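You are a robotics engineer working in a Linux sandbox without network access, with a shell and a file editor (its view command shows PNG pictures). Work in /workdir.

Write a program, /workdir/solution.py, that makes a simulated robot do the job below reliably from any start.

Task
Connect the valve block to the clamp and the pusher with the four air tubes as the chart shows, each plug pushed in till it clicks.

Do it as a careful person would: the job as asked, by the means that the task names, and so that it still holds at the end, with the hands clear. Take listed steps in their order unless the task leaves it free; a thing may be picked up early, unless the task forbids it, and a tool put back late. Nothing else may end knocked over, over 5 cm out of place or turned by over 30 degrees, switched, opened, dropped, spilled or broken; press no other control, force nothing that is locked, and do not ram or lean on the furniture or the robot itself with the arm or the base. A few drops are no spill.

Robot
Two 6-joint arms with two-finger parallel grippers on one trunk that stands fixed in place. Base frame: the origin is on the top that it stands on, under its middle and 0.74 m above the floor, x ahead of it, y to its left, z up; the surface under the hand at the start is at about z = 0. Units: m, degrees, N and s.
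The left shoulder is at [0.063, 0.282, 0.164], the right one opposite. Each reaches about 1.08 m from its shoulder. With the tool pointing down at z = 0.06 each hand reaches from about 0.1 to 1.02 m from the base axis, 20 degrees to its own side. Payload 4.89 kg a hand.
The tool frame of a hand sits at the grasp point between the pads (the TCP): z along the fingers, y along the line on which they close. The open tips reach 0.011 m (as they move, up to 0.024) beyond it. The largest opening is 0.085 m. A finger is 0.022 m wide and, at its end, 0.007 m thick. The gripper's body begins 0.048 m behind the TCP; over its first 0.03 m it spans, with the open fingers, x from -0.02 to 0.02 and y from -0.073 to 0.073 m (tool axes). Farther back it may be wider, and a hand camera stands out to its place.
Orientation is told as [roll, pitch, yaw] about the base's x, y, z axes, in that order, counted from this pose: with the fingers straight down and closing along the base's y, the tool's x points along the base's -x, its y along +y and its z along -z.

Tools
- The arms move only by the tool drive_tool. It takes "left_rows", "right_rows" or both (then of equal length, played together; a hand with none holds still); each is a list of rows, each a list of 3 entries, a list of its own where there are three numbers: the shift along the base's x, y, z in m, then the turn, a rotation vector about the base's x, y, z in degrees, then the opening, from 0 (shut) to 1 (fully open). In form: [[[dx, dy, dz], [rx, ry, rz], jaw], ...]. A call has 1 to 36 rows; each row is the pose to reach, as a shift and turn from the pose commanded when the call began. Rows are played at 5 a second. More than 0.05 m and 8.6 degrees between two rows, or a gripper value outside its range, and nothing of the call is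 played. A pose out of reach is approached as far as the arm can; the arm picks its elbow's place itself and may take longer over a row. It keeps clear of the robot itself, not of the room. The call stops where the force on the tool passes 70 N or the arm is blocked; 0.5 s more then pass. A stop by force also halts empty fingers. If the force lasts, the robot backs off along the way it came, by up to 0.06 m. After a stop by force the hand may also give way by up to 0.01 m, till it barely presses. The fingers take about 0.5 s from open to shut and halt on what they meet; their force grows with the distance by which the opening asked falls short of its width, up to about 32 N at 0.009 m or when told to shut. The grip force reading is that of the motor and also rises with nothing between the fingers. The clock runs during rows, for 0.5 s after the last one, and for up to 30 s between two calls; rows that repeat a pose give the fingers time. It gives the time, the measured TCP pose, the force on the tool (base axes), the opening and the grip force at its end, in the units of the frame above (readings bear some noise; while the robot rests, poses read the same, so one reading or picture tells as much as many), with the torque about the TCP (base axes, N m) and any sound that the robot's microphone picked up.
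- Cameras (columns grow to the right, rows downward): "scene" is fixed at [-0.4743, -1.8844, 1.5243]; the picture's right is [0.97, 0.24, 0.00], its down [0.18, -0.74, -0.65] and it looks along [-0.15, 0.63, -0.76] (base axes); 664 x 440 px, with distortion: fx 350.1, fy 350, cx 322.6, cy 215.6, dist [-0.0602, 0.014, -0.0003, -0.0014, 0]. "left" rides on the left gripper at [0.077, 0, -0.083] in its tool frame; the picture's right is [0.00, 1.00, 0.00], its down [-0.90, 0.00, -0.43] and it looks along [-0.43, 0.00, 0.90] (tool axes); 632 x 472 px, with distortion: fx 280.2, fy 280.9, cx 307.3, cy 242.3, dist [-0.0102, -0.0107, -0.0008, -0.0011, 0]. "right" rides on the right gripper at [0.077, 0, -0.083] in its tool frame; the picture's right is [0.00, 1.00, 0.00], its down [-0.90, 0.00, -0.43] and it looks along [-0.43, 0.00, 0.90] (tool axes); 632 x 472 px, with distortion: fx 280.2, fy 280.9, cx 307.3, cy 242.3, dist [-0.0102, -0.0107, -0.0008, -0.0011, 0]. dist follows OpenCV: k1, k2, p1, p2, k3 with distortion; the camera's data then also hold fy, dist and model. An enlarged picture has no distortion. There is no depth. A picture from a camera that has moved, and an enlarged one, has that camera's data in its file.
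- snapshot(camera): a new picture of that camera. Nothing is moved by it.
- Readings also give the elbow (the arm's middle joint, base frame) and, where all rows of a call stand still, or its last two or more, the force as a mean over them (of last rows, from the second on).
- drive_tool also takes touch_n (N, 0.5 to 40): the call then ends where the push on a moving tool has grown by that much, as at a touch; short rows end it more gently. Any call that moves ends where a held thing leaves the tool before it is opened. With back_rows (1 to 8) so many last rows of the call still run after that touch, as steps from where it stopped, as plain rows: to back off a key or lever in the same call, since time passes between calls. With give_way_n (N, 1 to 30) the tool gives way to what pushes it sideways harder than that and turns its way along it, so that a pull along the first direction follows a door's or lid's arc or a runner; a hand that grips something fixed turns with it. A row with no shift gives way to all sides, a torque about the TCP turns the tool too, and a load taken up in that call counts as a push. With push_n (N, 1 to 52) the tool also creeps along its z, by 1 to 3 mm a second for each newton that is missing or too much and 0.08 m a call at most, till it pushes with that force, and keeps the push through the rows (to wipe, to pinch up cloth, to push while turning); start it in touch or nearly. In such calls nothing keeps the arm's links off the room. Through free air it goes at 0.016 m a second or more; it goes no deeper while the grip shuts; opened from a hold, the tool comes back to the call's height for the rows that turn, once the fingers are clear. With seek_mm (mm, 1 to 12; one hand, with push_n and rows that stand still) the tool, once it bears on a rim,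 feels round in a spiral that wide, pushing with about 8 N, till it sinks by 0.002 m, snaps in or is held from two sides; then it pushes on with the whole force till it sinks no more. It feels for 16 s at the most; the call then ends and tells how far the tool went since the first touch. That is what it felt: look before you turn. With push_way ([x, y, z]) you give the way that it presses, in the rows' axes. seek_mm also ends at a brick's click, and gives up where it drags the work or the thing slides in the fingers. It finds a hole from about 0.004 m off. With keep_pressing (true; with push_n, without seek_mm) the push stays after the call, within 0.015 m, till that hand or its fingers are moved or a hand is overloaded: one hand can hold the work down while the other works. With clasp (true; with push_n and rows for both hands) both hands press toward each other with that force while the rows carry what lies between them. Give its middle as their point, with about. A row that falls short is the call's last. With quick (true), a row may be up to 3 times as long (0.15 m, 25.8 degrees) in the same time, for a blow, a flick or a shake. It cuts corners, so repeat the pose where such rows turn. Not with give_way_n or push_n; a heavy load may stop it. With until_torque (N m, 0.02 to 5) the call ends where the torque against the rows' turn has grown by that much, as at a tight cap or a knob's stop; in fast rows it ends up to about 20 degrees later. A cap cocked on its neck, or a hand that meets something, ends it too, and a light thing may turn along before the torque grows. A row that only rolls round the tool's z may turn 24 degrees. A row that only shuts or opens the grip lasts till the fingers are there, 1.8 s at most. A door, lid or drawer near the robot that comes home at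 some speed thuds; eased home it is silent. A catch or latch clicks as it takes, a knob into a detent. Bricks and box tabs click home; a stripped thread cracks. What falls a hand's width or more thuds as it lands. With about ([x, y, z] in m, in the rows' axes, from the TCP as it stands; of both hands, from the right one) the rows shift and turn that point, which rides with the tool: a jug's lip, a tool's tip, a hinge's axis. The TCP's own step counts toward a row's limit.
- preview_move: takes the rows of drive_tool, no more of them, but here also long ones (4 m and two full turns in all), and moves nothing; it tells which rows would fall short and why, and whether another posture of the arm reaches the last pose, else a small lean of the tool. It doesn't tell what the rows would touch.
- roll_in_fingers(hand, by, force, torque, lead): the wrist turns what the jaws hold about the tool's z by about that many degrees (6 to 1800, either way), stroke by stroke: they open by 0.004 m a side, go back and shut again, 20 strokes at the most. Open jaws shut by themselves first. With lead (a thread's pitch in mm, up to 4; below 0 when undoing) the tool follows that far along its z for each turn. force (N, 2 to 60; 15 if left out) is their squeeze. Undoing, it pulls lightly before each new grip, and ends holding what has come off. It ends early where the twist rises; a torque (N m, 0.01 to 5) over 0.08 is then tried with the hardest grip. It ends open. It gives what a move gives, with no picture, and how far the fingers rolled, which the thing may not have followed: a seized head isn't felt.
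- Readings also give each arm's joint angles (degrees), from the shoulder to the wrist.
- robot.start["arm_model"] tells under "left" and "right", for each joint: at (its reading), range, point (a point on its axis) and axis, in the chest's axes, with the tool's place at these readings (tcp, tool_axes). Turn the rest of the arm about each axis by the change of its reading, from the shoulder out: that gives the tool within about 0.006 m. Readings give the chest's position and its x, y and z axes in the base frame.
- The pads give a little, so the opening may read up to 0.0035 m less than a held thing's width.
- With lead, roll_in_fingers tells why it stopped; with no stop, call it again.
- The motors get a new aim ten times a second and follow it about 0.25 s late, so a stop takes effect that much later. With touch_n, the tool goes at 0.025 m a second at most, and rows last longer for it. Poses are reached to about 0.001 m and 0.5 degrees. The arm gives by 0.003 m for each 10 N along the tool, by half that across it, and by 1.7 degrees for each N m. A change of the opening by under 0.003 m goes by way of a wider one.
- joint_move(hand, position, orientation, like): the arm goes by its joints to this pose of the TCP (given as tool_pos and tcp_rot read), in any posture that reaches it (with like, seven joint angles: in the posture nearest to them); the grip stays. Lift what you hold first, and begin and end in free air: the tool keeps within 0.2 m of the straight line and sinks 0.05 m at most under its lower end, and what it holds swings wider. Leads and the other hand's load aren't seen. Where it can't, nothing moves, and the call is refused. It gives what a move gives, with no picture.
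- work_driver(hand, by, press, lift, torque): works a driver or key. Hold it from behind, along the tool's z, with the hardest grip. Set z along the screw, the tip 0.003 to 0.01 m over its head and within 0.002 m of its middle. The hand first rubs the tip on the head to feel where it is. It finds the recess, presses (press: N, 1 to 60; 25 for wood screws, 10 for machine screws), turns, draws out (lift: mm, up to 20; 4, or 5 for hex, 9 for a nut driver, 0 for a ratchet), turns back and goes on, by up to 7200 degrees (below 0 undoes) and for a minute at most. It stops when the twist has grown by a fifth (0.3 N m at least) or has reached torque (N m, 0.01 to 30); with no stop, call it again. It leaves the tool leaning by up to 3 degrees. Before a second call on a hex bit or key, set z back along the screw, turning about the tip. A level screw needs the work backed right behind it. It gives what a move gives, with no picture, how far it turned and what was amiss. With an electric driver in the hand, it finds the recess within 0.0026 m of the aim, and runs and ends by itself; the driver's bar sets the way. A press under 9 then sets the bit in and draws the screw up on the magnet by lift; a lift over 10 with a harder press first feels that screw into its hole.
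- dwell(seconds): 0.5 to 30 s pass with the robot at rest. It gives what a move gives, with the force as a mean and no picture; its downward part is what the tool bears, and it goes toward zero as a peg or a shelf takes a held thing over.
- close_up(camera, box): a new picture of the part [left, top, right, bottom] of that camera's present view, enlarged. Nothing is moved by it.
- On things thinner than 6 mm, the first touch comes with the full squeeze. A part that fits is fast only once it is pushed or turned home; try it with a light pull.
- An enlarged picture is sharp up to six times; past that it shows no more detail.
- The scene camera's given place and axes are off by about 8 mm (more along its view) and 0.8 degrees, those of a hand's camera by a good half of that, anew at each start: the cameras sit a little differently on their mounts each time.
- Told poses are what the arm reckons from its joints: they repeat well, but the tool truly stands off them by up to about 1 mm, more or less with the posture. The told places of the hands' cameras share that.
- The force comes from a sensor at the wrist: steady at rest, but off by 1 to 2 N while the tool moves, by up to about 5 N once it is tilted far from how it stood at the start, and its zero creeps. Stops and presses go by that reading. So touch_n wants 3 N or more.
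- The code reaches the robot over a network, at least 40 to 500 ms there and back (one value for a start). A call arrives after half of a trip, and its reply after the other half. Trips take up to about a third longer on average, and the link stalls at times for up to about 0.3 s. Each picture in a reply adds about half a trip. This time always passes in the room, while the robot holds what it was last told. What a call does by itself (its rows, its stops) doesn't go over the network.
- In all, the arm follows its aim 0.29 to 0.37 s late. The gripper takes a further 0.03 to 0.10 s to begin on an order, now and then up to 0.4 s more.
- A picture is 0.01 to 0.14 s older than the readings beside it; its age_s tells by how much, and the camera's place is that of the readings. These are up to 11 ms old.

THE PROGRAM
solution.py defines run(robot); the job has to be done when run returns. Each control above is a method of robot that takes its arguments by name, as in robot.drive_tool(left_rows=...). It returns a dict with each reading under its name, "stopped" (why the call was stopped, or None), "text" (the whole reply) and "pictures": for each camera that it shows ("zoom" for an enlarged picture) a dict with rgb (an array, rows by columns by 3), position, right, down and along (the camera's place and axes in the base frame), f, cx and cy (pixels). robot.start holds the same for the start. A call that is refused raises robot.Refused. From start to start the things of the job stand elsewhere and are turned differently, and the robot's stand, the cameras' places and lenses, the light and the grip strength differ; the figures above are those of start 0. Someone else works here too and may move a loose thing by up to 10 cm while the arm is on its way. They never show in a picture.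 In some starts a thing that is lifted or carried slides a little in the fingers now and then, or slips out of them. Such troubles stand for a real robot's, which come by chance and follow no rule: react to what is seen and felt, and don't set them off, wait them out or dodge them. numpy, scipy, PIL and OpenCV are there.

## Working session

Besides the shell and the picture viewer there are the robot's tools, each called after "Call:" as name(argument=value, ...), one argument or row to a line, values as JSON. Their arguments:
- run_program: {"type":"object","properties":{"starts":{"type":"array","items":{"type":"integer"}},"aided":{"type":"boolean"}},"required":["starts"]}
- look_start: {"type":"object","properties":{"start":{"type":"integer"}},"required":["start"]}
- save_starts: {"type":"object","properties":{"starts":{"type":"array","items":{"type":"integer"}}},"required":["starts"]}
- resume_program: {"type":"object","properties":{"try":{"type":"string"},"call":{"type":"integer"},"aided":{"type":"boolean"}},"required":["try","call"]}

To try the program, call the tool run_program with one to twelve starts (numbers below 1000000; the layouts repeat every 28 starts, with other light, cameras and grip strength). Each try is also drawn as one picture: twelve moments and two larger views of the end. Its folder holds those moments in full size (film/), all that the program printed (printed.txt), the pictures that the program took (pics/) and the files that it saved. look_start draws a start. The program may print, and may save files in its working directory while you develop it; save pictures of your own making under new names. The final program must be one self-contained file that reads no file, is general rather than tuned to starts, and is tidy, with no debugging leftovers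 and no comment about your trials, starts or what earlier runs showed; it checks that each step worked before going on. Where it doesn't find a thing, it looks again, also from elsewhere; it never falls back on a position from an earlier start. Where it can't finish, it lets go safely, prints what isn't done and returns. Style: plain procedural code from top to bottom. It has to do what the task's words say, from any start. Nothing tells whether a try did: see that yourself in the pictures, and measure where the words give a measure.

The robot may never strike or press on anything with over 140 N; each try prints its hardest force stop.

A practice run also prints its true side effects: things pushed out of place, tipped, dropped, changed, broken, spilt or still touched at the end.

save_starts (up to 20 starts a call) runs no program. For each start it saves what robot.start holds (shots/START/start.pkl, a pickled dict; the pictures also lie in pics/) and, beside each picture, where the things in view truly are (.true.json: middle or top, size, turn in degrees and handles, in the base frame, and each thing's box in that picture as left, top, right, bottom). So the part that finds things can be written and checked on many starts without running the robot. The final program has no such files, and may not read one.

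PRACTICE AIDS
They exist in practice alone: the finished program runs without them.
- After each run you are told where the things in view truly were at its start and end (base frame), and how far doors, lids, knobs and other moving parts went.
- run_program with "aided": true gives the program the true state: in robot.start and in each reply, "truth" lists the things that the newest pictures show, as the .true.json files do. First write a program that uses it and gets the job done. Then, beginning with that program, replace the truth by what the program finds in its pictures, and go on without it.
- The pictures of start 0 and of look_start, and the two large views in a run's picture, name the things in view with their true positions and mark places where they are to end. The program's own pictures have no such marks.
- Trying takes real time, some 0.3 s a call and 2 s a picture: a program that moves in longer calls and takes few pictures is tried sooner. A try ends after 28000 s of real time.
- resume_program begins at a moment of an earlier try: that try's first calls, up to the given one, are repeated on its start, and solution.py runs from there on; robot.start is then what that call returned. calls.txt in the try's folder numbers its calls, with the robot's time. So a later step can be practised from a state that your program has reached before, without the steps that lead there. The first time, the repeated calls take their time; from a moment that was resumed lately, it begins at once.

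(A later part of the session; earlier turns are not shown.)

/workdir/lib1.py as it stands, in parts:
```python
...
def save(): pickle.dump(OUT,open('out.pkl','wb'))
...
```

View /workdir/runs/025_start1147/film.png

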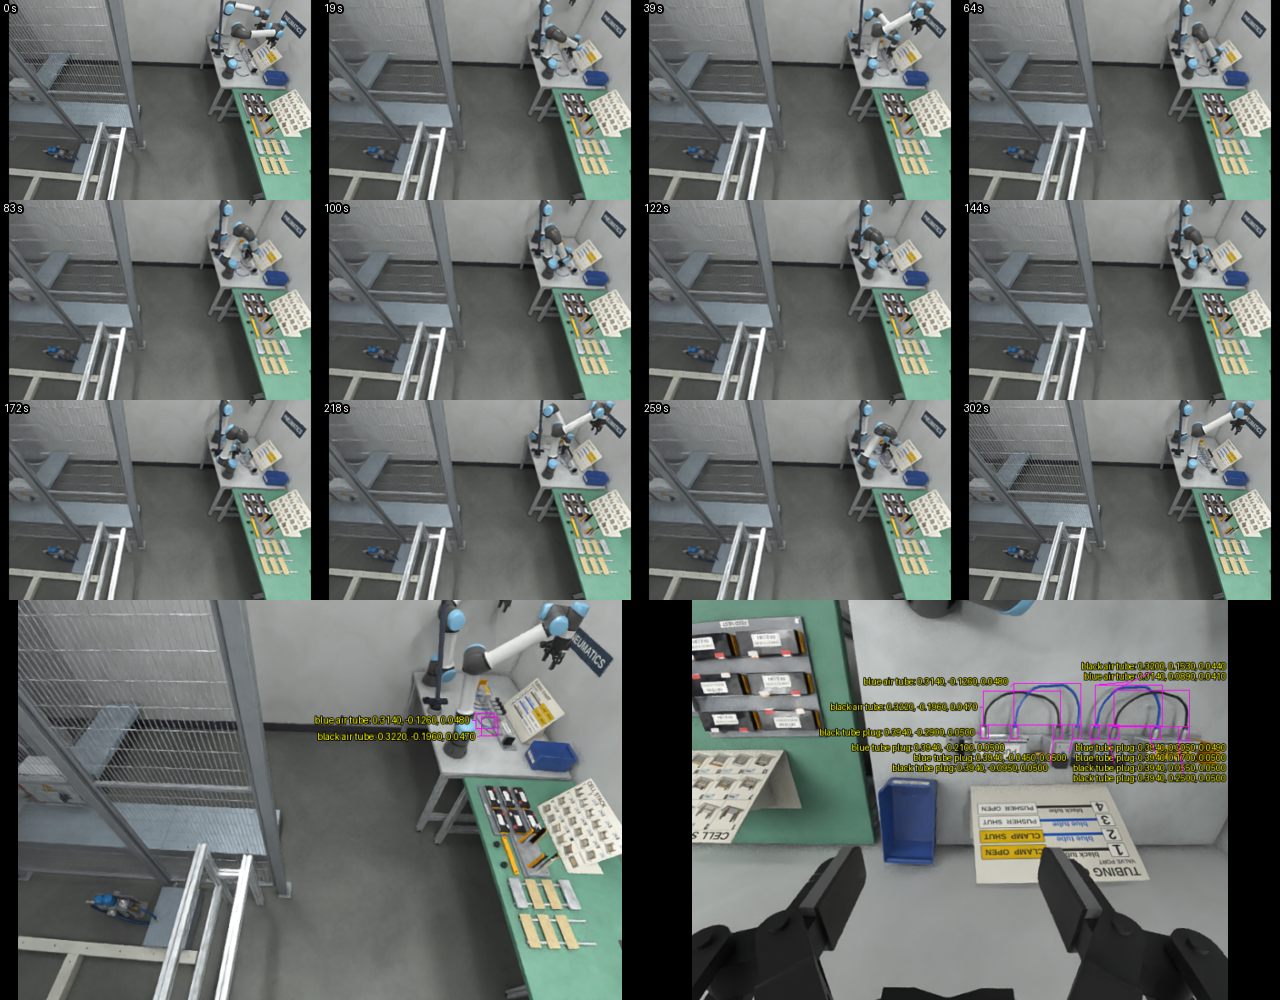

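Call:
run_program(
  starts=[1680,1683,1685,1686,1687,1688,1689,1690,1692,1695,1696,1698],
)

```text
start 1680: the program ran to its end; ended at 336 s after 190 calls; force stops 0; side effects: none; picture: runs/026_start1680/film.png
truly, at the start (base frame, m): blue air tube middle [0.222, -0.033, 0.006]; blue tube plug middle [0.328, -0.067, 0.007], turned -62.0 degrees; blue tube plug middle [0.263, 0.073, 0.007], turned -66.0 degrees; blue tube plug middle [0.296, -0.198, 0.007], turned -108.0 degrees; black air tube middle [0.214, 0.389, 0.003]; black tube plug middle [0.279, 0.296, 0.007], turned -101.0 degrees; black tube plug middle [0.309, 0.453, 0.007], turned -101.0 degrees; black air tube middle [0.233, -0.06, 0.003]; black tube plug middle [0.305, -0.145, 0.007], turned -93.0 degrees; black tube plug middle [0.322, 0.009, 0.007], turned -97.0 degrees; tubing chart middle [0.66, 0.028, 0.133], turned -87.0 degrees; parts bin middle [0.65, -0.45, 0.063], turned -93.0 degrees
truly, at the end (base frame, m): blue air tube middle [0.314, 0.136, 0.041]; blue tube plug middle [0.394, 0.055, 0.05], turned -90.0 degrees; blue tube plug middle [0.394, 0.22, 0.049], turned -91.0 degrees; blue air tube middle [0.314, -0.077, 0.041]; blue tube plug middle [0.394, -0.16, 0.05], turned -90.0 degrees; blue tube plug middle [0.394, 0.005, 0.05], turned -90.0 degrees; black air tube middle [0.32, 0.202, 0.044]; black tube plug middle [0.394, 0.105, 0.05], turned -90.0 degrees; black tube plug middle [0.394, 0.3, 0.05], turned -90.0 degrees; black air tube middle [0.32, -0.142, 0.045]; black tube plug middle [0.394, -0.24, 0.05], turned -90.0 degrees; black tube plug middle [0.394, -0.045, 0.05], turned -90.0 degrees
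Port 1 to CLAMP OPEN with a black tube: connected.
Port 2 to CLAMP SHUT with a blue tube: connected.
Port 3 to PUSHER SHUT with a blue tube: connected.
Port 4 to PUSHER OPEN with a black tube: connected.

start 1683: the program ran to its end; ended at 259 s after 166 calls; force stops 0; side effects: none; picture: runs/026_start1683/film.png
truly, at the start (base frame, m): blue air tube middle [0.261, 0.117, 0.003]; blue tube plug middle [0.349, 0.045, 0.007], turned -85.0 degrees; blue tube plug middle [0.335, 0.204, 0.007], turned -85.0 degrees; blue air tube middle [0.132, -0.234, 0.003]; blue tube plug middle [0.244, -0.257, 0.007], turned -57.0 degrees; blue tube plug middle [0.157, -0.123, 0.007], turned -57.0 degrees; black air tube middle [0.252, 0.225, 0.006]; black tube plug middle [0.344, 0.165, 0.008], turned -78.0 degrees; black tube plug middle [0.322, 0.304, 0.007], turned -90.0 degrees; black air tube middle [0.242, -0.068, 0.003]; black tube plug middle [0.302, -0.165, 0.007], turned -104.0 degrees; black tube plug middle [0.34, -0.009, 0.007], turned -104.0 degrees; tubing chart middle [0.635, 0.095, 0.133], turned -94.0 degrees; parts bin middle [0.65, -0.45, 0.063], turned -93.0 degrees
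truly, at the end (base frame, m): blue air tube middle [0.314, 0.138, 0.041]; blue tube plug middle [0.394, 0.055, 0.05], turned -90.0 degrees; blue tube plug middle [0.394, 0.22, 0.05], turned -90.0 degrees; blue air tube middle [0.314, -0.077, 0.044]; blue tube plug middle [0.394, -0.16, 0.05], turned -90.0 degrees; blue tube plug middle [0.394, 0.005, 0.05], turned -90.0 degrees; black air tube middle [0.32, 0.202, 0.045]; black tube plug middle [0.394, 0.105, 0.05], turned -90.0 degrees; black tube plug middle [0.394, 0.3, 0.05], turned -90.0 degrees; black air tube middle [0.32, -0.142, 0.042]; black tube plug middle [0.394, -0.24, 0.05], turned -90.0 degrees; black tube plug middle [0.394, -0.045, 0.05], turned -90.0 degrees
Port 1 to CLAMP OPEN with a black tube: connected.
Port 2 to CLAMP SHUT with a blue tube: connected.
Port 3 to PUSHER SHUT with a blue tube: connected.
Port 4 to PUSHER OPEN with a black tube: connected.

start 1685: the program ran to its end; ended at 290 s after 175 calls; force stops 0; side effects: none; picture: runs/026_start1685/film.png
truly, at the start (base frame, m): blue air tube middle [0.222, 0.139, 0.003]; blue tube plug middle [0.324, 0.089, 0.007], turned -72.0 degrees; blue tube plug middle [0.274, 0.24, 0.007], turned -72.0 degrees; blue air tube middle [0.28, -0.361, 0.003]; blue tube plug middle [0.379, -0.418, 0.007], turned -75.0 degrees; blue tube plug middle [0.338, -0.263, 0.007], turned -75.0 degrees; black air tube middle [0.227, 0.419, 0.003]; black tube plug middle [0.337, 0.446, 0.007], turned -121.0 degrees; black air tube middle [0.235, -0.049, 0.003]; black tube plug middle [0.299, -0.143, 0.007], turned -101.0 degrees; black tube plug middle [0.33, 0.013, 0.007], turned -101.0 degrees; tubing chart middle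 [0.66, -0.029, 0.133], turned -87.0 degrees; parts bin middle [0.65, -0.45, 0.063], turned -93.0 degrees
truly, at the end (base frame, m): blue air tube middle [0.314, 0.137, 0.042]; blue tube plug middle [0.394, 0.055, 0.05], turned -90.0 degrees; blue tube plug middle [0.394, 0.22, 0.05], turned -90.0 degrees; blue air tube middle [0.314, -0.079, 0.044]; blue tube plug middle [0.394, -0.16, 0.05], turned -90.0 degrees; blue tube plug middle [0.394, 0.005, 0.05], turned -90.0 degrees; black air tube middle [0.32, 0.201, 0.045]; black tube plug middle [0.394, 0.105, 0.05], turned -90.0 degrees; black tube plug middle [0.394, 0.3, 0.049], turned -90.0 degrees; black air tube middle [0.32, -0.142, 0.041]; black tube plug middle [0.394, -0.24, 0.05], turned -90.0 degrees; black tube plug middle [0.394, -0.045, 0.05], turned -90.0 degrees
Port 1 to CLAMP OPEN with a black tube: connected.
Port 2 to CLAMP SHUT with a blue tube: connected.
Port 3 to PUSHER SHUT with a blue tube: connected.
Port 4 to PUSHER OPEN with a black tube: connected.

start 1686: the program ran to its end; ended at 271 s after 171 calls; force stops 0; side effects: none; picture: runs/026_start1686/film.png
truly, at the start (base frame, m): blue air tube middle [0.247, 0.13, 0.003]; blue tube plug middle [0.328, 0.049, 0.007], turned -90.0 degrees; blue tube plug middle [0.329, 0.209, 0.007], turned -90.0 degrees; blue air tube middle [0.284, -0.315, 0.003]; blue tube plug middle [0.382, -0.374, 0.007], turned -76.0 degrees; blue tube plug middle [0.344, -0.218, 0.007], turned -76.0 degrees; black air tube middle [0.253, 0.346, 0.003]; black tube plug middle [0.347, 0.281, 0.007], turned -80.0 degrees; black tube plug middle [0.319, 0.439, 0.007], turned -80.0 degrees; black air tube middle [0.214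, -0.096, 0.003]; black tube plug middle [0.305, -0.165, 0.007], turned -82.0 degrees; black tube plug middle [0.284, -0.006, 0.007], turned -82.0 degrees; tubing chart middle [0.646, -0.014, 0.133], turned -96.0 degrees
truly, at the end (base frame, m): blue air tube middle [0.314, 0.136, 0.043]; blue tube plug middle [0.394, 0.055, 0.05], turned -90.0 degrees; blue tube plug middle [0.394, 0.22, 0.05], turned -90.0 degrees; blue air tube middle [0.314, -0.079, 0.045]; blue tube plug middle [0.394, -0.16, 0.049], turned -90.0 degrees; blue tube plug middle [0.395, 0.005, 0.05], turned -90.0 degrees; black air tube middle [0.32, 0.201, 0.047]; black tube plug middle [0.394, 0.105, 0.05], turned -90.0 degrees; black tube plug middle [0.394, 0.3, 0.05], turned -90.0 degrees; black air tube middle [0.32, -0.143, 0.042]; black tube plug middle [0.394, -0.24, 0.05], turned -90.0 degrees; black tube plug middle [0.394, -0.045, 0.05], turned -90.0 degrees
Port 1 to CLAMP OPEN with a black tube: connected.
Port 2 to CLAMP SHUT with a blue tube: connected.
Port 3 to PUSHER SHUT with a blue tube: connected.
Port 4 to PUSHER OPEN with a black tube: connected.

start 1687: the program ran to its end; ended at 373 s after 194 calls; force stops 0; side effects: none; picture: runs/026_start1687/film.png
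truly, at the start (base frame, m): blue air tube middle [0.226, 0.102, 0.003]; blue tube plug middle [0.296, 0.01, 0.007], turned -99.0 degrees; blue tube plug middle [0.316, 0.164, 0.007], turned -103.0 degrees; blue air tube middle [0.204, -0.218, 0.003]; black air tube middle [0.245, 0.359, 0.003]; black tube plug middle [0.354, 0.327, 0.007], turned -62.0 degrees; black tube plug middle [0.278, 0.468, 0.007], turned -62.0 degrees; black air tube middle [0.211, -0.024, 0.006]; black tube plug middle [0.3, -0.093, 0.007], turned -83.0 degrees; black tube plug middle [0.284, 0.062, 0.008], turned -85.0 degrees; tubing chart middle [0.641, 0.172, 0.133], turned -87.0 degrees; parts bin middle [0.65, -0.4, 0.063], turned -93.0 degrees
truly, at the end (base frame, m): blue air tube middle [0.314, 0.189, 0.043]; blue tube plug middle [0.394, 0.105, 0.05], turned -90.0 degrees; blue tube plug middle [0.394, 0.27, 0.05], turned -90.0 degrees; blue air tube middle [0.314, -0.029, 0.045]; blue tube plug middle [0.394, -0.11, 0.05], turned -89.0 degrees; blue tube plug middle [0.394, 0.055, 0.05], turned -90.0 degrees; black air tube middle [0.319, 0.251, 0.047]; black tube plug middle [0.394, 0.155, 0.05], turned -90.0 degrees; black tube plug middle [0.394, 0.35, 0.05], turned -89.0 degrees; black air tube middle [0.32, -0.091, 0.042]; black tube plug middle [0.394, -0.19, 0.05], turned -90.0 degrees; black tube plug middle [0.394, 0.005, 0.05], turned -90.0 degrees
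Port 1 to CLAMP OPEN with a black tube: connected.
Port 2 to CLAMP SHUT with a blue tube: connected.
Port 3 to PUSHER SHUT with a blue tube: connected.
Port 4 to PUSHER OPEN with a black tube: connected.

start 1688: the program ran to its end; ended at 304 s after 175 calls; force stops 0; side effects: none; picture: runs/026_start1688/film.png
truly, at the start (base frame, m): blue air tube middle [0.209, 0.139, 0.006]; blue tube plug middle [0.287, 0.047, 0.009], turned -98.0 degrees; blue tube plug middle [0.29, 0.224, 0.007], turned -88.0 degrees; blue air tube middle [0.218, -0.334, 0.003]; blue tube plug middle [0.311, -0.4, 0.007], turned -81.0 degrees; blue tube plug middle [0.286, -0.242, 0.007], turned -81.0 degrees; black air tube middle [0.225, 0.375, 0.003]; black tube plug middle [0.285, 0.278, 0.007], turned -104.0 degrees; black tube plug middle [0.323, 0.433, 0.007], turned -104.0 degrees; black air tube middle [0.253, 0.01, 0.003]; black tube plug middle [0.316, -0.085, 0.007], turned -102.0 degrees; black tube plug middle [0.348, 0.072, 0.007], turned -102.0 degrees; tubing chart middle [0.618, -0.025, 0.133], turned -90.0 degrees
truly, at the end (base frame, m): blue air tube middle [0.314, 0.136, 0.042]; blue tube plug middle [0.394, 0.055, 0.05], turned -90.0 degrees; blue tube plug middle [0.394, 0.22, 0.05], turned -90.0 degrees; blue air tube middle [0.314, -0.077, 0.043]; blue tube plug middle [0.394, -0.16, 0.05], turned -90.0 degrees; blue tube plug middle [0.394, 0.005, 0.05], turned -90.0 degrees; black air tube middle [0.32, 0.202, 0.046]; black tube plug middle [0.394, 0.105, 0.05], turned -90.0 degrees; black tube plug middle [0.395, 0.3, 0.05], turned -90.0 degrees; black air tube middle [0.32, -0.141, 0.046]; black tube plug middle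 [0.394, -0.24, 0.05], turned -90.0 degrees; black tube plug middle [0.394, -0.045, 0.05], turned -90.0 degrees
Port 1 to CLAMP OPEN with a black tube: connected.
Port 2 to CLAMP SHUT with a blue tube: connected.
Port 3 to PUSHER SHUT with a blue tube: connected.
Port 4 to PUSHER OPEN with a black tube: connected.

start 1689: the program ran to its end; ended at 305 s after 173 calls; force stops 0; side effects: none; picture: runs/026_start1689/film.png
truly, at the start (base frame, m): blue air tube middle [0.251, 0.132, 0.003]; blue tube plug middle [0.325, 0.045, 0.007], turned -95.0 degrees; blue tube plug middle [0.339, 0.205, 0.007], turned -95.0 degrees; blue air tube middle [0.169, -0.304, 0.003]; blue tube plug middle [0.282, -0.319, 0.007], turned -53.0 degrees; blue tube plug middle [0.187, -0.191, 0.007], turned -53.0 degrees; black air tube middle [0.229, 0.346, 0.003]; black tube plug middle [0.301, 0.258, 0.007], turned -96.0 degrees; black tube plug middle [0.318, 0.417, 0.007], turned -96.0 degrees; black air tube middle [0.235, -0.072, 0.003]; black tube plug middle [0.305, -0.162, 0.007], turned -97.0 degrees; black tube plug middle [0.326, -0.004, 0.007], turned -98.0 degrees; tubing chart middle [0.651, 0.094, 0.133], turned -94.0 degrees; parts bin middle [0.65, -0.45, 0.063], turned -93.0 degrees
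truly, at the end (base frame, m): blue air tube middle [0.314, 0.136, 0.042]; blue tube plug middle [0.394, 0.055, 0.05], turned -90.0 degrees; blue tube plug middle [0.394, 0.22, 0.05], turned -91.0 degrees; blue air tube middle [0.314, -0.077, 0.043]; blue tube plug middle [0.394, -0.16, 0.05], turned -90.0 degrees; blue tube plug middle [0.394, 0.005, 0.05], turned -90.0 degrees; black air tube middle [0.32, 0.202, 0.045]; black tube plug middle [0.394, 0.105, 0.05], turned -90.0 degrees; black tube plug middle [0.394, 0.3, 0.05], turned -90.0 degrees; black air tube middle [0.32, -0.141, 0.042]; black tube plug middle [0.394, -0.24, 0.05], turned -90.0 degrees; black tube plug middle [0.394, -0.045, 0.05], turned -90.0 degrees
Port 1 to CLAMP OPEN with a black tube: connected.
Port 2 to CLAMP SHUT with a blue tube: connected.
Port 3 to PUSHER SHUT with a blue tube: connected.
Port 4 to PUSHER OPEN with a black tube: connected.

start 1690: the program ran to its end; ended at 242 s after 178 calls; force stops 0; side effects: none; picture: runs/026_start1690/film.png
truly, at the start (base frame, m): blue tube plug middle [0.337, -0.001, 0.007], turned -68.0 degrees; blue air tube middle [0.254, -0.136, 0.003]; blue tube plug middle [0.364, -0.144, 0.007], turned -140.0 degrees; black tube plug middle [0.34, 0.101, 0.007], turned -86.0 degrees; black tube plug middle [0.329, 0.261, 0.007], turned -86.0 degrees; black air tube middle [0.277, -0.121, 0.006]; black tube plug middle [0.344, -0.207, 0.007], turned -95.0 degrees; black tube plug middle [0.371, -0.061, 0.007], turned -102.0 degrees; tubing chart middle [0.662, -0.142, 0.133], turned -88.0 degrees; parts bin middle [0.65, -0.5, 0.063], turned -93.0 degrees
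truly, at the end (base frame, m): blue air tube middle [0.314, 0.086, 0.044]; blue tube plug middle [0.394, 0.005, 0.05], turned -90.0 degrees; blue tube plug middle [0.394, 0.17, 0.05], turned -90.0 degrees; blue air tube middle [0.314, -0.129, 0.044]; blue tube plug middle [0.394, -0.21, 0.05], turned -90.0 degrees; blue tube plug middle [0.394, -0.045, 0.05], turned -90.0 degrees; black air tube middle [0.32, 0.151, 0.042]; black tube plug middle [0.394, 0.055, 0.05], turned -90.0 degrees; black tube plug middle [0.394, 0.25, 0.049], turned -90.0 degrees; black air tube middle [0.32, -0.192, 0.042]; black tube plug middle [0.394, -0.29, 0.05], turned -90.0 degrees; black tube plug middle [0.394, -0.095, 0.05], turned -90.0 degrees
Port 1 to CLAMP OPEN with a black tube: connected.
Port 2 to CLAMP SHUT with a blue tube: connected.
Port 3 to PUSHER SHUT with a blue tube: connected.
Port 4 to PUSHER OPEN with a black tube: connected.

start 1692: the program ran to its end; ended at 283 s after 172 calls; force stops 0; side effects: none; picture: runs/026_start1692/film.png
truly, at the start (base frame, m): blue air tube middle [0.241, 0.153, 0.006]; blue tube plug middle [0.326, 0.081, 0.007], turned -85.0 degrees; blue tube plug middle [0.321, 0.23, 0.008], turned -92.0 degrees; blue air tube middle [0.215, -0.315, 0.003]; blue tube plug middle [0.31, -0.378, 0.007], turned -79.0 degrees; blue tube plug middle [0.279, -0.221, 0.007], turned -79.0 degrees; black air tube middle [0.263, 0.235, 0.003]; black tube plug middle [0.345, 0.156, 0.007], turned -89.0 degrees; black tube plug middle [0.342, 0.316, 0.007], turned -89.0 degrees; black air tube middle [0.257, -0.064, 0.003]; black tube plug middle [0.341, -0.142, 0.007], turned -88.0 degrees; black tube plug middle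 [0.335, 0.018, 0.007], turned -88.0 degrees; tubing chart middle [0.621, 0.111, 0.133], turned -91.0 degrees
truly, at the end (base frame, m): blue air tube middle [0.314, 0.136, 0.046]; blue tube plug middle [0.394, 0.055, 0.05], turned -90.0 degrees; blue tube plug middle [0.394, 0.22, 0.05], turned -90.0 degrees; blue air tube middle [0.314, -0.077, 0.046]; blue tube plug middle [0.394, -0.16, 0.05], turned -90.0 degrees; blue tube plug middle [0.394, 0.005, 0.05], turned -90.0 degrees; black air tube middle [0.32, 0.202, 0.043]; black tube plug middle [0.394, 0.105, 0.05], turned -90.0 degrees; black tube plug middle [0.394, 0.3, 0.05], turned -90.0 degrees; black air tube middle [0.32, -0.143, 0.043]; black tube plug middle [0.394, -0.24, 0.05], turned -90.0 degrees; black tube plug middle [0.394, -0.045, 0.05], turned -90.0 degrees
Port 1 to CLAMP OPEN with a black tube: connected.
Port 2 to CLAMP SHUT with a blue tube: connected.
Port 3 to PUSHER SHUT with a blue tube: connected.
Port 4 to PUSHER OPEN with a black tube: connected.

start 1695: the program ran to its end; ended at 297 s after 187 calls; force stops 0; side effects: none; picture: runs/026_start1695/film.png
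truly, at the start (base frame, m): blue tube plug middle [0.293, 0.059, 0.008], turned -93.0 degrees; blue tube plug middle [0.312, 0.203, 0.007], turned -102.0 degrees; blue air tube middle [0.25, -0.29, 0.003]; blue tube plug middle [0.341, -0.358, 0.007], turned -82.0 degrees; blue tube plug middle [0.319, -0.199, 0.007], turned -82.0 degrees; black tube plug middle [0.306, -0.077, 0.007], turned -89.0 degrees; black tube plug middle [0.307, 0.084, 0.007], turned -91.0 degrees; tubing chart middle [0.625, -0.022, 0.133], turned -92.0 degrees; parts bin middle [0.65, -0.45, 0.063], turned -93.0 degrees
truly, at the end (base frame, m): blue air tube middle [0.314, 0.138, 0.042]; blue tube plug middle [0.394, 0.055, 0.05], turned -90.0 degrees; blue tube plug middle [0.394, 0.22, 0.05], turned -90.0 degrees; blue air tube middle [0.314, -0.077, 0.043]; blue tube plug middle [0.394, -0.16, 0.05], turned -90.0 degrees; blue tube plug middle [0.394, 0.005, 0.05], turned -90.0 degrees; black air tube middle [0.32, 0.202, 0.045]; black tube plug middle [0.394, 0.105, 0.05], turned -90.0 degrees; black tube plug middle [0.395, 0.3, 0.05], turned -90.0 degrees; black air tube middle [0.32, -0.142, 0.046]; black tube plug middle [0.394, -0.24, 0.05], turned -90.0 degrees; black tube plug middle [0.394, -0.045, 0.05], turned -90.0 degrees
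Port 1 to CLAMP OPEN with a black tube: connected.
Port 2 to CLAMP SHUT with a blue tube: connected.
Port 3 to PUSHER SHUT with a blue tube: connected.
Port 4 to PUSHER OPEN with a black tube: connected.

start 1696: the program ran to its end; ended at 315 s after 198 calls; force stops 0; side effects: none; picture: runs/026_start1696/film.png
truly, at the start (base frame, m): blue air tube middle [0.211, 0.034, 0.003]; blue tube plug middle [0.319, -0.004, 0.007], turned -65.0 degrees; blue tube plug middle [0.251, 0.141, 0.007], turned -65.0 degrees; blue air tube middle [0.248, -0.307, 0.003]; blue tube plug middle [0.36, -0.328, 0.007], turned -56.0 degrees; blue tube plug middle [0.271, -0.195, 0.007], turned -56.0 degrees; black air tube middle [0.236, 0.364, 0.003]; black tube plug middle [0.342, 0.323, 0.007], turned -67.0 degrees; black tube plug middle [0.278, 0.469, 0.007], turned -67.0 degrees; black air tube middle [0.227, 0.007, 0.006]; black tube plug middle [0.277, -0.093, 0.007], turned -108.0 degrees; black tube plug middle [0.33, 0.049, 0.007], turned -113.0 degrees; tubing chart middle [0.634, 0.076, 0.133], turned -90.0 degrees
truly, at the end (base frame, m): blue air tube middle [0.314, 0.189, 0.041]; blue tube plug middle [0.394, 0.105, 0.05], turned -89.0 degrees; blue tube plug middle [0.394, 0.27, 0.05], turned -90.0 degrees; blue air tube middle [0.315, -0.031, 0.047]; blue tube plug middle [0.394, -0.11, 0.05], turned -90.0 degrees; blue tube plug middle [0.395, 0.055, 0.05], turned -90.0 degrees; black air tube middle [0.32, 0.251, 0.045]; black tube plug middle [0.394, 0.155, 0.05], turned -91.0 degrees; black tube plug middle [0.394, 0.35, 0.05], turned -90.0 degrees; black air tube middle [0.319, -0.092, 0.044]; black tube plug middle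 [0.394, -0.19, 0.05], turned -90.0 degrees; black tube plug middle [0.394, 0.005, 0.05], turned -90.0 degrees
Port 1 to CLAMP OPEN with a black tube: connected.
Port 2 to CLAMP SHUT with a blue tube: connected.
Port 3 to PUSHER SHUT with a blue tube: connected.
Port 4 to PUSHER OPEN with a black tube: connected.

start 1698: the program ran to its end; ended at 241 s after 165 calls; force stops 0; side effects: none; picture: runs/026_start1698/film.png
truly, at the start (base frame, m): blue air tube middle [0.24, 0.135, 0.003]; blue tube plug middle [0.308, 0.043, 0.007], turned -99.0 degrees; blue tube plug middle [0.333, 0.201, 0.007], turned -99.0 degrees; blue air tube middle [0.144, -0.238, 0.003]; blue tube plug middle [0.238, -0.302, 0.007], turned -80.0 degrees; blue tube plug middle [0.209, -0.144, 0.007], turned -80.0 degrees; black air tube middle [0.228, 0.394, 0.003]; black tube plug middle [0.277, 0.291, 0.007], turned -110.0 degrees; black tube plug middle [0.332, 0.441, 0.007], turned -110.0 degrees; black air tube middle [0.264, -0.076, 0.003]; black tube plug middle [0.347, -0.154, 0.007], turned -89.0 degrees; black tube plug middle [0.343, 0.006, 0.007], turned -89.0 degrees; tubing chart middle [0.644, 0.095, 0.133], turned -91.0 degrees; parts bin middle [0.65, -0.45, 0.063], turned -93.0 degrees
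truly, at the end (base frame, m): blue air tube middle [0.314, 0.137, 0.04]; blue tube plug middle [0.394, 0.055, 0.05], turned -90.0 degrees; blue tube plug middle [0.394, 0.22, 0.05], turned -90.0 degrees; blue air tube middle [0.314, -0.077, 0.043]; blue tube plug middle [0.394, -0.16, 0.05], turned -90.0 degrees; blue tube plug middle [0.394, 0.005, 0.05], turned -90.0 degrees; black air tube middle [0.319, 0.202, 0.044]; black tube plug middle [0.393, 0.105, 0.05], turned -90.0 degrees; black tube plug middle [0.394, 0.3, 0.05], turned -90.0 degrees; black air tube middle [0.32, -0.143, 0.042]; black tube plug middle [0.394, -0.24, 0.05], turned -90.0 degrees; black tube plug middle [0.394, -0.045, 0.05], turned -90.0 degrees
Port 1 to CLAMP OPEN with a black tube: connected.
Port 2 to CLAMP SHUT with a blue tube: connected.
Port 3 to PUSHER SHUT with a blue tube: connected.
Port 4 to PUSHER OPEN with a black tube: connected.
```

Call:
run_program(
  starts=[1700,1701,1702,1704],
)

```text
start 1700: the program ran to its end; ended at 284 s after 182 calls; force stops 0; side effects: none; picture: runs/027_start1700/film.png
truly, at the start (base frame, m): blue air tube middle [0.267, 0.135, 0.003]; blue tube plug middle [0.35, 0.057, 0.007], turned -89.0 degrees; blue tube plug middle [0.347, 0.217, 0.007], turned -89.0 degrees; blue air tube middle [0.231, -0.281, 0.003]; blue tube plug middle [0.334, -0.232, 0.007], turned -110.0 degrees; black air tube middle [0.206, 0.334, 0.003]; black tube plug middle [0.267, 0.238, 0.007], turned -103.0 degrees; black tube plug middle [0.302, 0.395, 0.007], turned -103.0 degrees; black air tube middle [0.239, -0.049, 0.003]; black tube plug middle [0.292, -0.15, 0.007], turned -108.0 degrees; black tube plug middle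 [0.34, 0.002, 0.007], turned -108.0 degrees; tubing chart middle [0.635, -0.014, 0.133], turned -92.0 degrees
truly, at the end (base frame, m): blue air tube middle [0.314, 0.137, 0.042]; blue tube plug middle [0.394, 0.055, 0.05], turned -90.0 degrees; blue tube plug middle [0.394, 0.22, 0.05], turned -90.0 degrees; blue air tube middle [0.314, -0.077, 0.045]; blue tube plug middle [0.394, -0.16, 0.05], turned -90.0 degrees; blue tube plug middle [0.394, 0.005, 0.05], turned -90.0 degrees; black air tube middle [0.32, 0.201, 0.045]; black tube plug middle [0.394, 0.105, 0.05], turned -90.0 degrees; black tube plug middle [0.394, 0.3, 0.049], turned -90.0 degrees; black air tube middle [0.32, -0.142, 0.042]; black tube plug middle [0.394, -0.24, 0.05], turned -90.0 degrees; black tube plug middle [0.394, -0.045, 0.05], turned -90.0 degrees
Port 1 to CLAMP OPEN with a black tube: connected.
Port 2 to CLAMP SHUT with a blue tube: connected.
Port 3 to PUSHER SHUT with a blue tube: connected.
Port 4 to PUSHER OPEN with a black tube: connected.

start 1701: the program ran to its end; ended at 313 s after 189 calls; force stops 0; side effects: none; picture: runs/027_start1701/film.png
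truly, at the start (base frame, m): blue air tube middle [0.235, 0.16, 0.003]; blue tube plug middle [0.269, 0.051, 0.007], turned -118.0 degrees; blue tube plug middle [0.345, 0.192, 0.007], turned -119.0 degrees; blue tube plug middle [0.247, -0.1, 0.009], turned -89.0 degrees; black air tube middle [0.26, 0.228, 0.006]; black tube plug middle [0.333, 0.141, 0.007], turned -96.0 degrees; black tube plug middle [0.349, 0.298, 0.007], turned -97.0 degrees; black air tube middle [0.239, -0.107, 0.003]; black tube plug middle [0.344, -0.152, 0.007], turned -68.0 degrees; black tube plug middle [0.285, -0.003, 0.007], turned -68.0 degrees; tubing chart middle [0.643, -0.047, 0.133], turned -92.0 degrees
truly, at the end (base frame, m): blue air tube middle [0.314, 0.138, 0.04]; blue tube plug middle [0.394, 0.055, 0.049], turned -89.0 degrees; blue tube plug middle [0.394, 0.22, 0.05], turned -90.0 degrees; blue air tube middle [0.313, -0.076, 0.044]; blue tube plug middle [0.394, -0.16, 0.05], turned -90.0 degrees; blue tube plug middle [0.394, 0.005, 0.05], turned -90.0 degrees; black air tube middle [0.32, 0.203, 0.044]; black tube plug middle [0.394, 0.105, 0.05], turned -90.0 degrees; black tube plug middle [0.394, 0.3, 0.05], turned -90.0 degrees; black air tube middle [0.32, -0.143, 0.046]; black tube plug middle [0.394, -0.24, 0.05], turned -90.0 degrees; black tube plug middle [0.395, -0.045, 0.05], turned -90.0 degrees
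Port 1 to CLAMP OPEN with a black tube: connected.
Port 2 to CLAMP SHUT with a blue tube: connected.
Port 3 to PUSHER SHUT with a blue tube: connected.
Port 4 to PUSHER OPEN with a black tube: connected.

start 1702: the program ran to its end; ended at 354 s after 200 calls; force stops 0; side effects: none; picture: runs/027_start1702/film.png
truly, at the start (base frame, m): blue tube plug middle [0.315, 0.015, 0.007], turned -90.0 degrees; blue tube plug middle [0.315, 0.175, 0.007], turned -90.0 degrees; blue tube plug middle [0.309, -0.156, 0.007], turned -111.0 degrees; black tube plug middle [0.328, -0.052, 0.007], turned -107.0 degrees; tubing chart middle [0.65, -0.057, 0.133], turned -89.0 degrees; parts bin middle [0.65, -0.5, 0.063], turned -93.0 degrees
truly, at the end (base frame, m): blue air tube middle [0.314, 0.086, 0.044]; blue tube plug middle [0.394, 0.005, 0.05], turned -90.0 degrees; blue tube plug middle [0.394, 0.17, 0.05], turned -90.0 degrees; blue air tube middle [0.314, -0.127, 0.044]; blue tube plug middle [0.395, -0.21, 0.05], turned -90.0 degrees; blue tube plug middle [0.395, -0.045, 0.05], turned -90.0 degrees; black air tube middle [0.319, 0.153, 0.047]; black tube plug middle [0.394, 0.055, 0.05], turned -90.0 degrees; black tube plug middle [0.394, 0.25, 0.05], turned -90.0 degrees; black air tube middle [0.32, -0.191, 0.042]; black tube plug middle [0.394, -0.29, 0.05], turned -90.0 degrees; black tube plug middle [0.394, -0.095, 0.05], turned -90.0 degrees
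Port 1 to CLAMP OPEN with a black tube: connected.
Port 2 to CLAMP SHUT with a blue tube: connected.
Port 3 to PUSHER SHUT with a blue tube: connected.
Port 4 to PUSHER OPEN with a black tube: connected.

start 1704: the program ran to its end; ended at 339 s after 225 calls; force stops 0; side effects: none; picture: runs/027_start1704/film.png
truly, at the start (base frame, m): blue air tube middle [0.232, 0.043, 0.006]; blue tube plug middle [0.312, -0.034, 0.008], turned -89.0 degrees; blue tube plug middle [0.316, 0.113, 0.007], turned -96.0 degrees; black air tube middle [0.264, 0.394, 0.003]; black tube plug middle [0.346, 0.314, 0.007], turned -90.0 degrees; black tube plug middle [0.345, 0.474, 0.007], turned -90.0 degrees; black air tube middle [0.256, 0.007, 0.003]; black tube plug middle [0.312, -0.091, 0.007], turned -104.0 degrees; black tube plug middle [0.357, 0.067, 0.007], turned -102.0 degrees; tubing chart middle [0.66, 0.075, 0.133], turned -90.0 degrees; parts bin middle [0.65, -0.45, 0.063], turned -93.0 degrees
truly, at the end (base frame, m): blue air tube middle [0.314, 0.137, 0.042]; blue tube plug middle [0.394, 0.055, 0.05], turned -90.0 degrees; blue tube plug middle [0.394, 0.22, 0.05], turned -90.0 degrees; blue air tube middle [0.314, -0.077, 0.041]; blue tube plug middle [0.394, -0.16, 0.05], turned -90.0 degrees; blue tube plug middle [0.394, 0.005, 0.05], turned -90.0 degrees; black air tube middle [0.32, 0.202, 0.045]; black tube plug middle [0.394, 0.105, 0.05], turned -90.0 degrees; black tube plug middle [0.394, 0.3, 0.05], turned -90.0 degrees; black air tube middle [0.32, -0.142, 0.044]; black tube plug middle [0.394, -0.24, 0.05], turned -90.0 degrees; black tube plug middle [0.394, -0.045, 0.05], turned -90.0 degrees
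Port 1 to CLAMP OPEN with a black tube: connected.
Port 2 to CLAMP SHUT with a blue tube: connected.
Port 3 to PUSHER SHUT with a blue tube: connected.
Port 4 to PUSHER OPEN with a black tube: connected.
```

```bash
cd /workdir && ls runs/026_start1698 && head -5 runs/026_start1698/calls.txt | cut -c1-300; for d in runs/025_* runs/026_* runs/027_*; do echo "$d clicks=$(grep -c -i click $d/calls.txt) thud=$(grep -c -i thud $d/calls.txt) left=$(grep -c -i -E 'left the|leaves' $d/calls.txt) notdone=$(grep -c -i 'not done' $d/printed.txt)"; done; grep -n -i "click" solution.py
```

```text
calls.txt
film
film.png
pics
printed.txt
solution.py
1 2.8 s drive_tool
2 5.4 s drive_tool
3 5.5 s snapshot
4 5.8 s preview_move
5 7.5 s drive_tool
runs/025_start1121 clicks=0 thud=0 left=0 notdone=0
runs/025_start1122 clicks=0 thud=0 left=0 notdone=0
runs/025_start1124 clicks=0 thud=0 left=0 notdone=0
runs/025_start1131 clicks=0 thud=0 left=0 notdone=0
runs/025_start1133 clicks=0 thud=0 left=0 notdone=0
runs/025_start1134 clicks=0 thud=0 left=0 notdone=0
runs/025_start1137 clicks=0 thud=0 left=0 notdone=0
runs/025_start1139 clicks=0 thud=0 left=0 notdone=0
runs/025_start1143 clicks=0 thud=0 left=0 notdone=0
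runs/025_start1145 clicks=0 thud=0 left=0 notdone=0
runs/025_start1146 clicks=0 thud=0 left=0 notdone=0
runs/025_start1147 clicks=0 thud=0 left=0 notdone=0
runs/026_start1680 clicks=0 thud=0 left=0 notdone=0
runs/026_start1683 clicks=0 thud=0 left=0 notdone=0
runs/026_start1685 clicks=0 thud=0 left=0 notdone=0
runs/026_start1686 clicks=0 thud=0 left=0 notdone=0
runs/026_start1687 clicks=0 thud=0 left=0 notdone=0
runs/026_start1688 clicks=0 thud=0 left=0 notdone=0
runs/026_start1689 clicks=0 thud=0 left=0 notdone=0
runs/026_start1690 clicks=0 thud=0 left=0 notdone=0
runs/026_start1692 clicks=0 thud=0 left=0 notdone=0
runs/026_start1695 clicks=0 thud=0 left=0 notdone=0
runs/026_start1696 clicks=0 thud=0 left=0 notdone=0
runs/026_start1698 clicks=0 thud=0 left=0 notdone=0
runs/027_start1700 clicks=0 thud=0 left=0 notdone=0
runs/027_start1701 clicks=0 thud=0 left=0 notdone=0
runs/027_start1702 clicks=0 thud=0 left=0 notdone=0
runs/027_start1704 clicks=0 thud=0 left=0 notdone=0
85:    job["clicked"] |= "snap" in str(reply.get("heard"))
1017:    """Pushes the held plug toward a place, up to a force, and eases off. Returns whether it has clicked."""
1021:    return job["clicked"]
1025:    """Pushes an entered plug till it clicks, gripping it anew if it binds. Returns whether the port holds it."""
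1039:    """Brings the held plug to its port and pushes it in till it clicks. Returns whether it did."""
1051:    job["clicked"] = False
1205:    job = {"robot": robot, "readings": {}, "clicked": False, "jaw": {hand: 1.0 for hand in HANDS},
```

```bash
cd /workdir && sed -n 1010,1223p solution.py; ls runs/027_start1704/film
```

```text
        return None
    stem = offset[labels == 1 + np.argmax(stats[1:, 4])]
    # A tip that sits farther ahead also shows higher, so only a share of what shows is height.
    return across @ [stem[:, 0].mean(), 0.75 * (np.percentile(stem[:, 1], 99.5) - 0.0015)]


def press(job, hand, target, strength):
    """Pushes the held plug toward a place, up to a force, and eases off. Returns whether it has clicked."""
    rotation = job["aim"][hand][1]
    if holds_plug(job, hand) and move(job, hand, [(target, rotation)], step=0.034 / strength, rest=2, touch_n=strength):
        move(job, hand, [(tool_pose(job, hand)[0], rotation)], step=0.004, rest=0)
    return job["clicked"]


def push_home(job, hand, start, mouth, way):
    """Pushes an entered plug till it clicks, gripping it anew if it binds. Returns whether the port holds it."""
    if press(job, hand, start + 0.021 * way, 17) or press(job, hand, start + 0.028 * way, 34):
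        return True
    rotation = job["aim"][hand][1]
    square = mouth + (0.006 - GRIP_BACK) * way + (GRIP_Z - PLUG_Z) * UP
    set_opening(job, hand, 0.028)
    move(job, hand, [(square, rotation)], step=0.004, rest=0)
    set_opening(job, hand, 0.0)
    if press(job, hand, square + 0.018 * way, 30):
        return True
    return not move(job, hand, [(square - 0.02 * way, rotation)], step=0.002, touch_n=20) and holds_plug(job, hand)


def plug_in(job, step):
    """Brings the held plug to its port and pushes it in till it clicks. Returns whether it did."""
    hand, held = step["hand"], job["held"]
    fixture = job["fixture"][hand]
    mouth, way = port_place(fixture, step["port"]), heading(fixture[2])
    rotation = turn(fixture[2], step["plugging_pitch"])
    here, facing = job["aim"][hand]
    ready = mouth - rotation @ held["tip"] - 0.012 * way
    above = ready - 0.012 * way
    height = HIGH_CARRY_Z if passes_raised(step["things"], here, above) else PORT_CARRY_Z
    if not carry(job, hand, [([here[0], here[1], height], facing), ([above[0], above[1], height], rotation),
                             (ready, rotation)]):
        return False
    job["clicked"] = False
    for aside, up in [(0, 0), (-0.0008, -0.0008), (0, 0.0012), (0.001, -0.0005)]:
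        error = tip_error(job, hand)
        position, facing = tool_pose(job, hand)
        if error is None or np.linalg.norm(error) > 0.009:
            return False
        shift = mouth + rotation @ [0, aside, up] - (position + facing @ held["tip"] + error)
        start = job["aim"][hand][0] + shift
        entry = [(start - 0.004 * way, rotation), (start + 0.006 * way, rotation)]
        freely = move(job, hand, entry, step=0.003, touch_n=10)
        depth = (tool_pose(job, hand)[0] - position - shift) @ way
        if freely or depth > 0.003:
            return push_home(job, hand, start, mouth, way)
        held["tip"] = held["tip"] - depth * held["way"]
        if not carry(job, hand, [(start + (min(depth, 0) - 0.008) * way, rotation)]) or depth < -0.008:
            return False
    return False


def make_step(job, step):
    """Carries out a move. The hand ends empty and up. Returns whether it went as planned."""
    hand = job["hand"] = step["hand"]
    job["spot"] = step["point"]
    if not take(job, step):
        if gap(job, hand) < step["opening"] - 0.003:
            set_opening(job, hand, step["opening"])
        rise(job, hand)
        return False
    if step["port"] is None:
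        job["shifts"] += 1
        job["spot"] = step["to"][0]
        high = step["plug"] and passes_raised(step["things"], step["point"], step["to"][0])
        set_down(job, hand, *step["to"], step["lean"], HIGH_CARRY_Z if high else DRAG_Z)
        return True
    if plug_in(job, step):
        job["seated"][step["port"]] = step["plug"]["colour"]
        let_go(job, hand)
        return True
    if gap(job, hand) > 0.003:
        set_down(job, hand, step["point"], step["yaw"], step["lean"], HIGH_CARRY_Z)
    else:
        let_go(job, hand)
    return False


# ---------------------------------------------------------------- the job

def learn_fixture(job):
    """Finds the ports and fits both hand cameras to them. Returns whether at least one hand can work."""
    for _ in range(2):
        for hand in ("right", "left"):
            if hand not in job["fixture"]:
                fixture = next(iter(job["fixture"].values()), None)
                if fixture is None:
                    fixture = search_fixture(job, hand)
                if fixture is not None:
                    calibrate(job, hand, fixture)
    if job["fixture"]:
        job["hand"], fixture = next(iter(job["fixture"].items()))
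        job["reach"] = reach_table(job["fixture"], fixture)
    return bool(job["fixture"])


def survey(job, left, back, height):
    """Looks down on the bench from a place before the fixture."""
    y = np.clip(job["fixture"][job["hand"]][1] + left, -0.4, 0.32)
    if SIDE[job["hand"]] * y < -0.22 and other(job["hand"]) in job["fixture"]:
        job["hand"] = other(job["hand"])
    fixture = job["fixture"][job["hand"]]
    travel(job, job["hand"], [fixture[0] - back, y, height], turn(0, 24), FULL_GAP)
    return dict(read_bench(look(job, job["hand"]), fixture, job["seated"]), reach=job["reach"])


def pick_tube(job, bench, row, sure):
    """The tube for a row: the one begun or last handled, else the outermost of its colour on the row's side."""
    valve, colour, cylinder = row
    begun = {valve, cylinder} & set(job["seated"])
    alike = [tube for tube in bench["tubes"] if tube["ends"][0]["colour"] == colour]
    tubes = [tube for tube in alike if {end["port"] for end in tube["ends"] if "port" in end} == begun]
    for tube in tubes:
        if begun or (job["spot"] is not None and np.linalg.norm(tube["path"] - job["spot"], axis=1).min() < 0.035):
            return tube
    side = np.sign(PORTS[cylinder])
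    tube = max(tubes, key=lambda tube: side * tube["path"][:, 1].mean(), default=None)
    unpaired = [plug for plug in bench["loose"] if plug["colour"] == colour
                and not any(plug is end for pair in alike for end in pair["ends"])]
    if tube is not None and sure and any(side * (plug["tip"][1] - tube["path"][:, 1].mean()) > 0 for plug in unpaired):
        return None
    return tube


def find_tube(job, row):
    """Finds the tube for a row of the chart, looking from several places. Returns (bench, tube)."""
    side = np.sign(PORTS[row[2]])
    first = 0.18 * side
    if job["spot"] is not None:
        first = (job["spot"][1] - job["fixture"][job["hand"]][1] + (PORTS[row[0]] + PORTS[row[2]]) / 2) / 2
    places = [(first, 0.03, 0.27), (first - 0.12 * side, 0.07, 0.27), (first + 0.12 * side, 0.0, 0.31),
              (first - 0.04 * side, 0.1, 0.2), (-0.15 * side, 0.03, 0.3), (0.0, 0.0, 0.3), (0.3 * side, 0.06, 0.24)]
    for count, place in enumerate(places):
        bench = survey(job, *place)
        tube = pick_tube(job, bench, row, sure=count < 3)
        if tube is not None:
            return bench, tube
    return None, None


def is_plugged(job, row):
    return row[0] in job["seated"] and row[2] in job["seated"]


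def connect(job, row, may_wait):
    """Connects one row of the chart. With may_wait it leaves a tube that lies under another for later."""
    job.update(misses=[], shifts=0, spot=None)
    for _ in range(12):
        if is_plugged(job, row):
            return
        bench, tube = find_tube(job, row)
        if tube is None or (may_wait and tube["covered"]):
            return
        may_wait = False
        step = choose_step(job, bench, tube, (row[0], row[2]))
        if step is None:
            return
        if not make_step(job, step):
            job["misses"].append(step["point"])


def inspect_rows(job):
    """Looks the work over. Returns the rows whose tube runs from port to port with no stem showing."""
    good = set()
    for left in (0.13, -0.13, 0.2, -0.2, 0.05, -0.05):
        rows = [row for row in CHART if row not in good and is_plugged(job, row) and PORTS[row[2]] * left > 0]
        if rows:
            bench = survey(job, left, 0.04, 0.25)
            for row, loop in itertools.product(rows, bench["loops"]):
                stems = np.array([plug_point(end, STEM + np.linspace(0.001, 0.005, 5)) for end in loop["ends"]])
                brass = sample(materials(bench["view"])["brass"], project(bench["view"], stems))
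                if loop["ends"][0]["port"] == row[0] and loop["seen"] and brass.max() < 0.5:
                    good.add(row)
    return good


def clear_away(job):
    """Puts down whatever a hand still holds and takes both hands out of the way."""
    for hand in sorted(HANDS, key=lambda hand: job["aim"][hand][0][2]):
        if job["jaw"][hand] < 0.05:
            position, rotation = job["aim"][hand]
            move(job, hand, [([position[0], position[1], GRIP_Z], rotation)], step=0.02, touch_n=4)
            let_go(job, hand)
        park(job, hand)


def run(robot):
    job = {"robot": robot, "readings": {}, "clicked": False, "jaw": {hand: 1.0 for hand in HANDS},
           "mount": {hand: np.zeros(6) for hand in HANDS}, "fixture": {}, "seated": {}}
    take_reply(job, robot.start)
    job["aim"] = {hand: tool_pose(job, hand) for hand in HANDS}
    good = set()
    try:
        if learn_fixture(job):
            for may_wait in (True, True, False, False):
                for row in reversed(CHART):
                    connect(job, row, may_wait)
            good = inspect_rows(job)
        else:
            print("The ports were not found.")
    except robot.Refused as refusal:
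        print("The robot refused a call:", refusal)
    clear_away(job)
    for valve, colour, cylinder in CHART:
        state = "connected" if (valve, colour, cylinder) in good else "NOT DONE"
        print(f"Port {valve} to {cylinder} with a {colour} tube: {state}.")
00_0s.png
01_22s.png
02_42s.png
03_69s.png
04_85s.png
05_110s.png
06_130s.png
07_162s.png
08_193s.png
09_240s.png
10_283s.png
11_339s.png
```

```bash
cd /workdir && python3 - <<'E'
import glob
from PIL import Image, ImageDraw
ds=sorted(glob.glob('runs/026_*')+glob.glob('runs/027_*'))
W,H=400,200
M=Image.new('RGB',(W*4,H*4))
for i,d in enumerate(ds):
    ps=sorted(glob.glob(d+'/pics/*right*.png')+glob.glob(d+'/pics/*left*.png'))
    im=Image.open(ps[-1]).convert('RGB')
    im=im.crop((0,40,632,356)).resize((W,H))
    ImageDraw.Draw(im).text((4,4),d[-4:]+' '+ps[-1].split('/')[-1],fill=(255,255,0))
    M.paste(im,((i%4)*W,(i//4)*H))
M.save('tmp/ends_026_027.png')
E
```

```text
(no output)
```

View /workdir/tmp/ends_026_027.png

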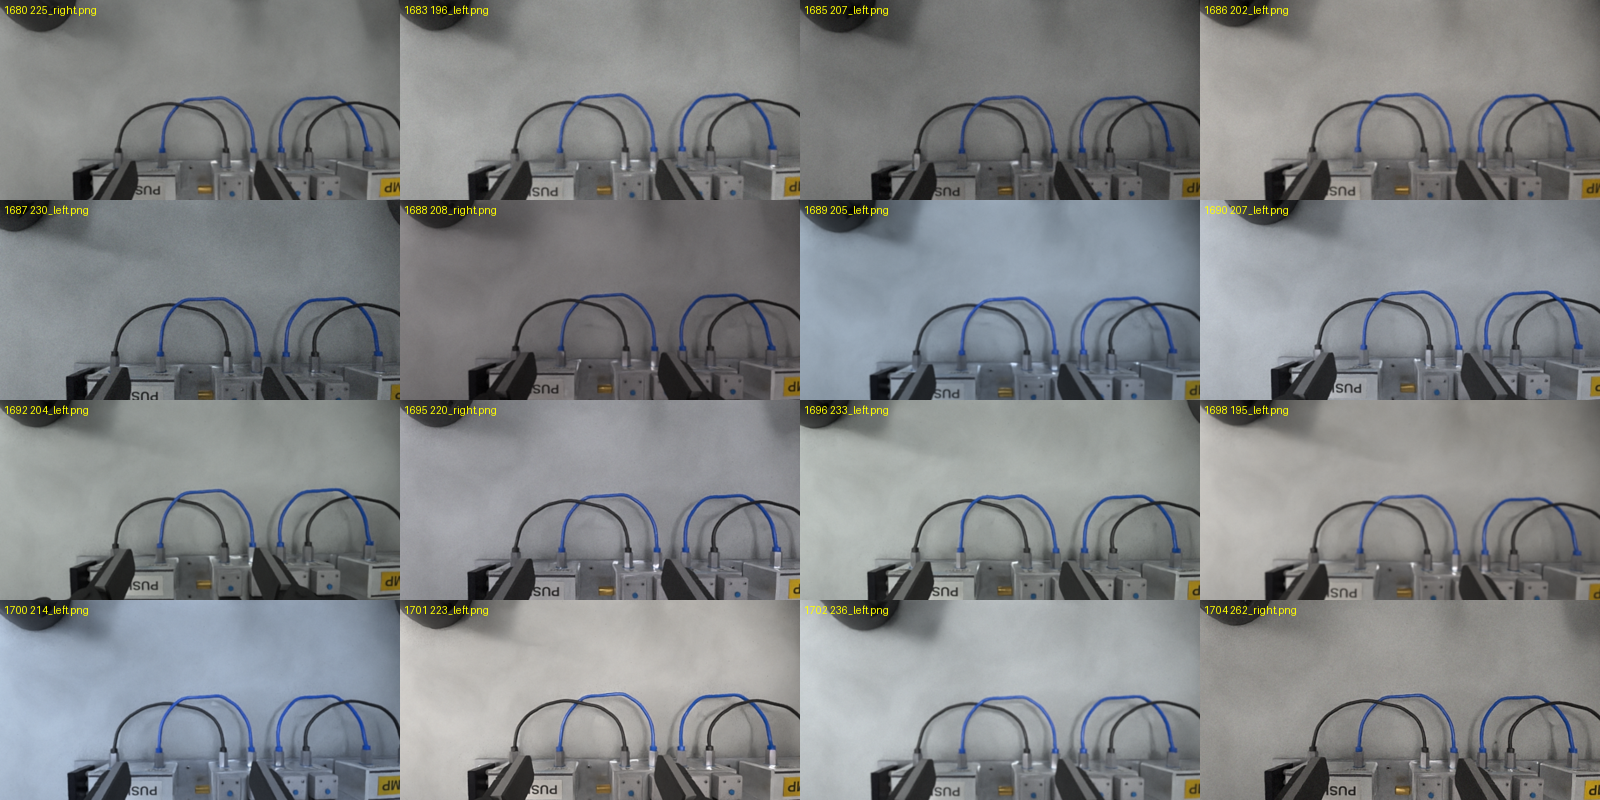

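```bash
cd /workdir && cmp solution.py tmp/final_025.py && cmp solution.py runs/027_start1704/solution.py && echo unchanged
```

```text
unchanged
```

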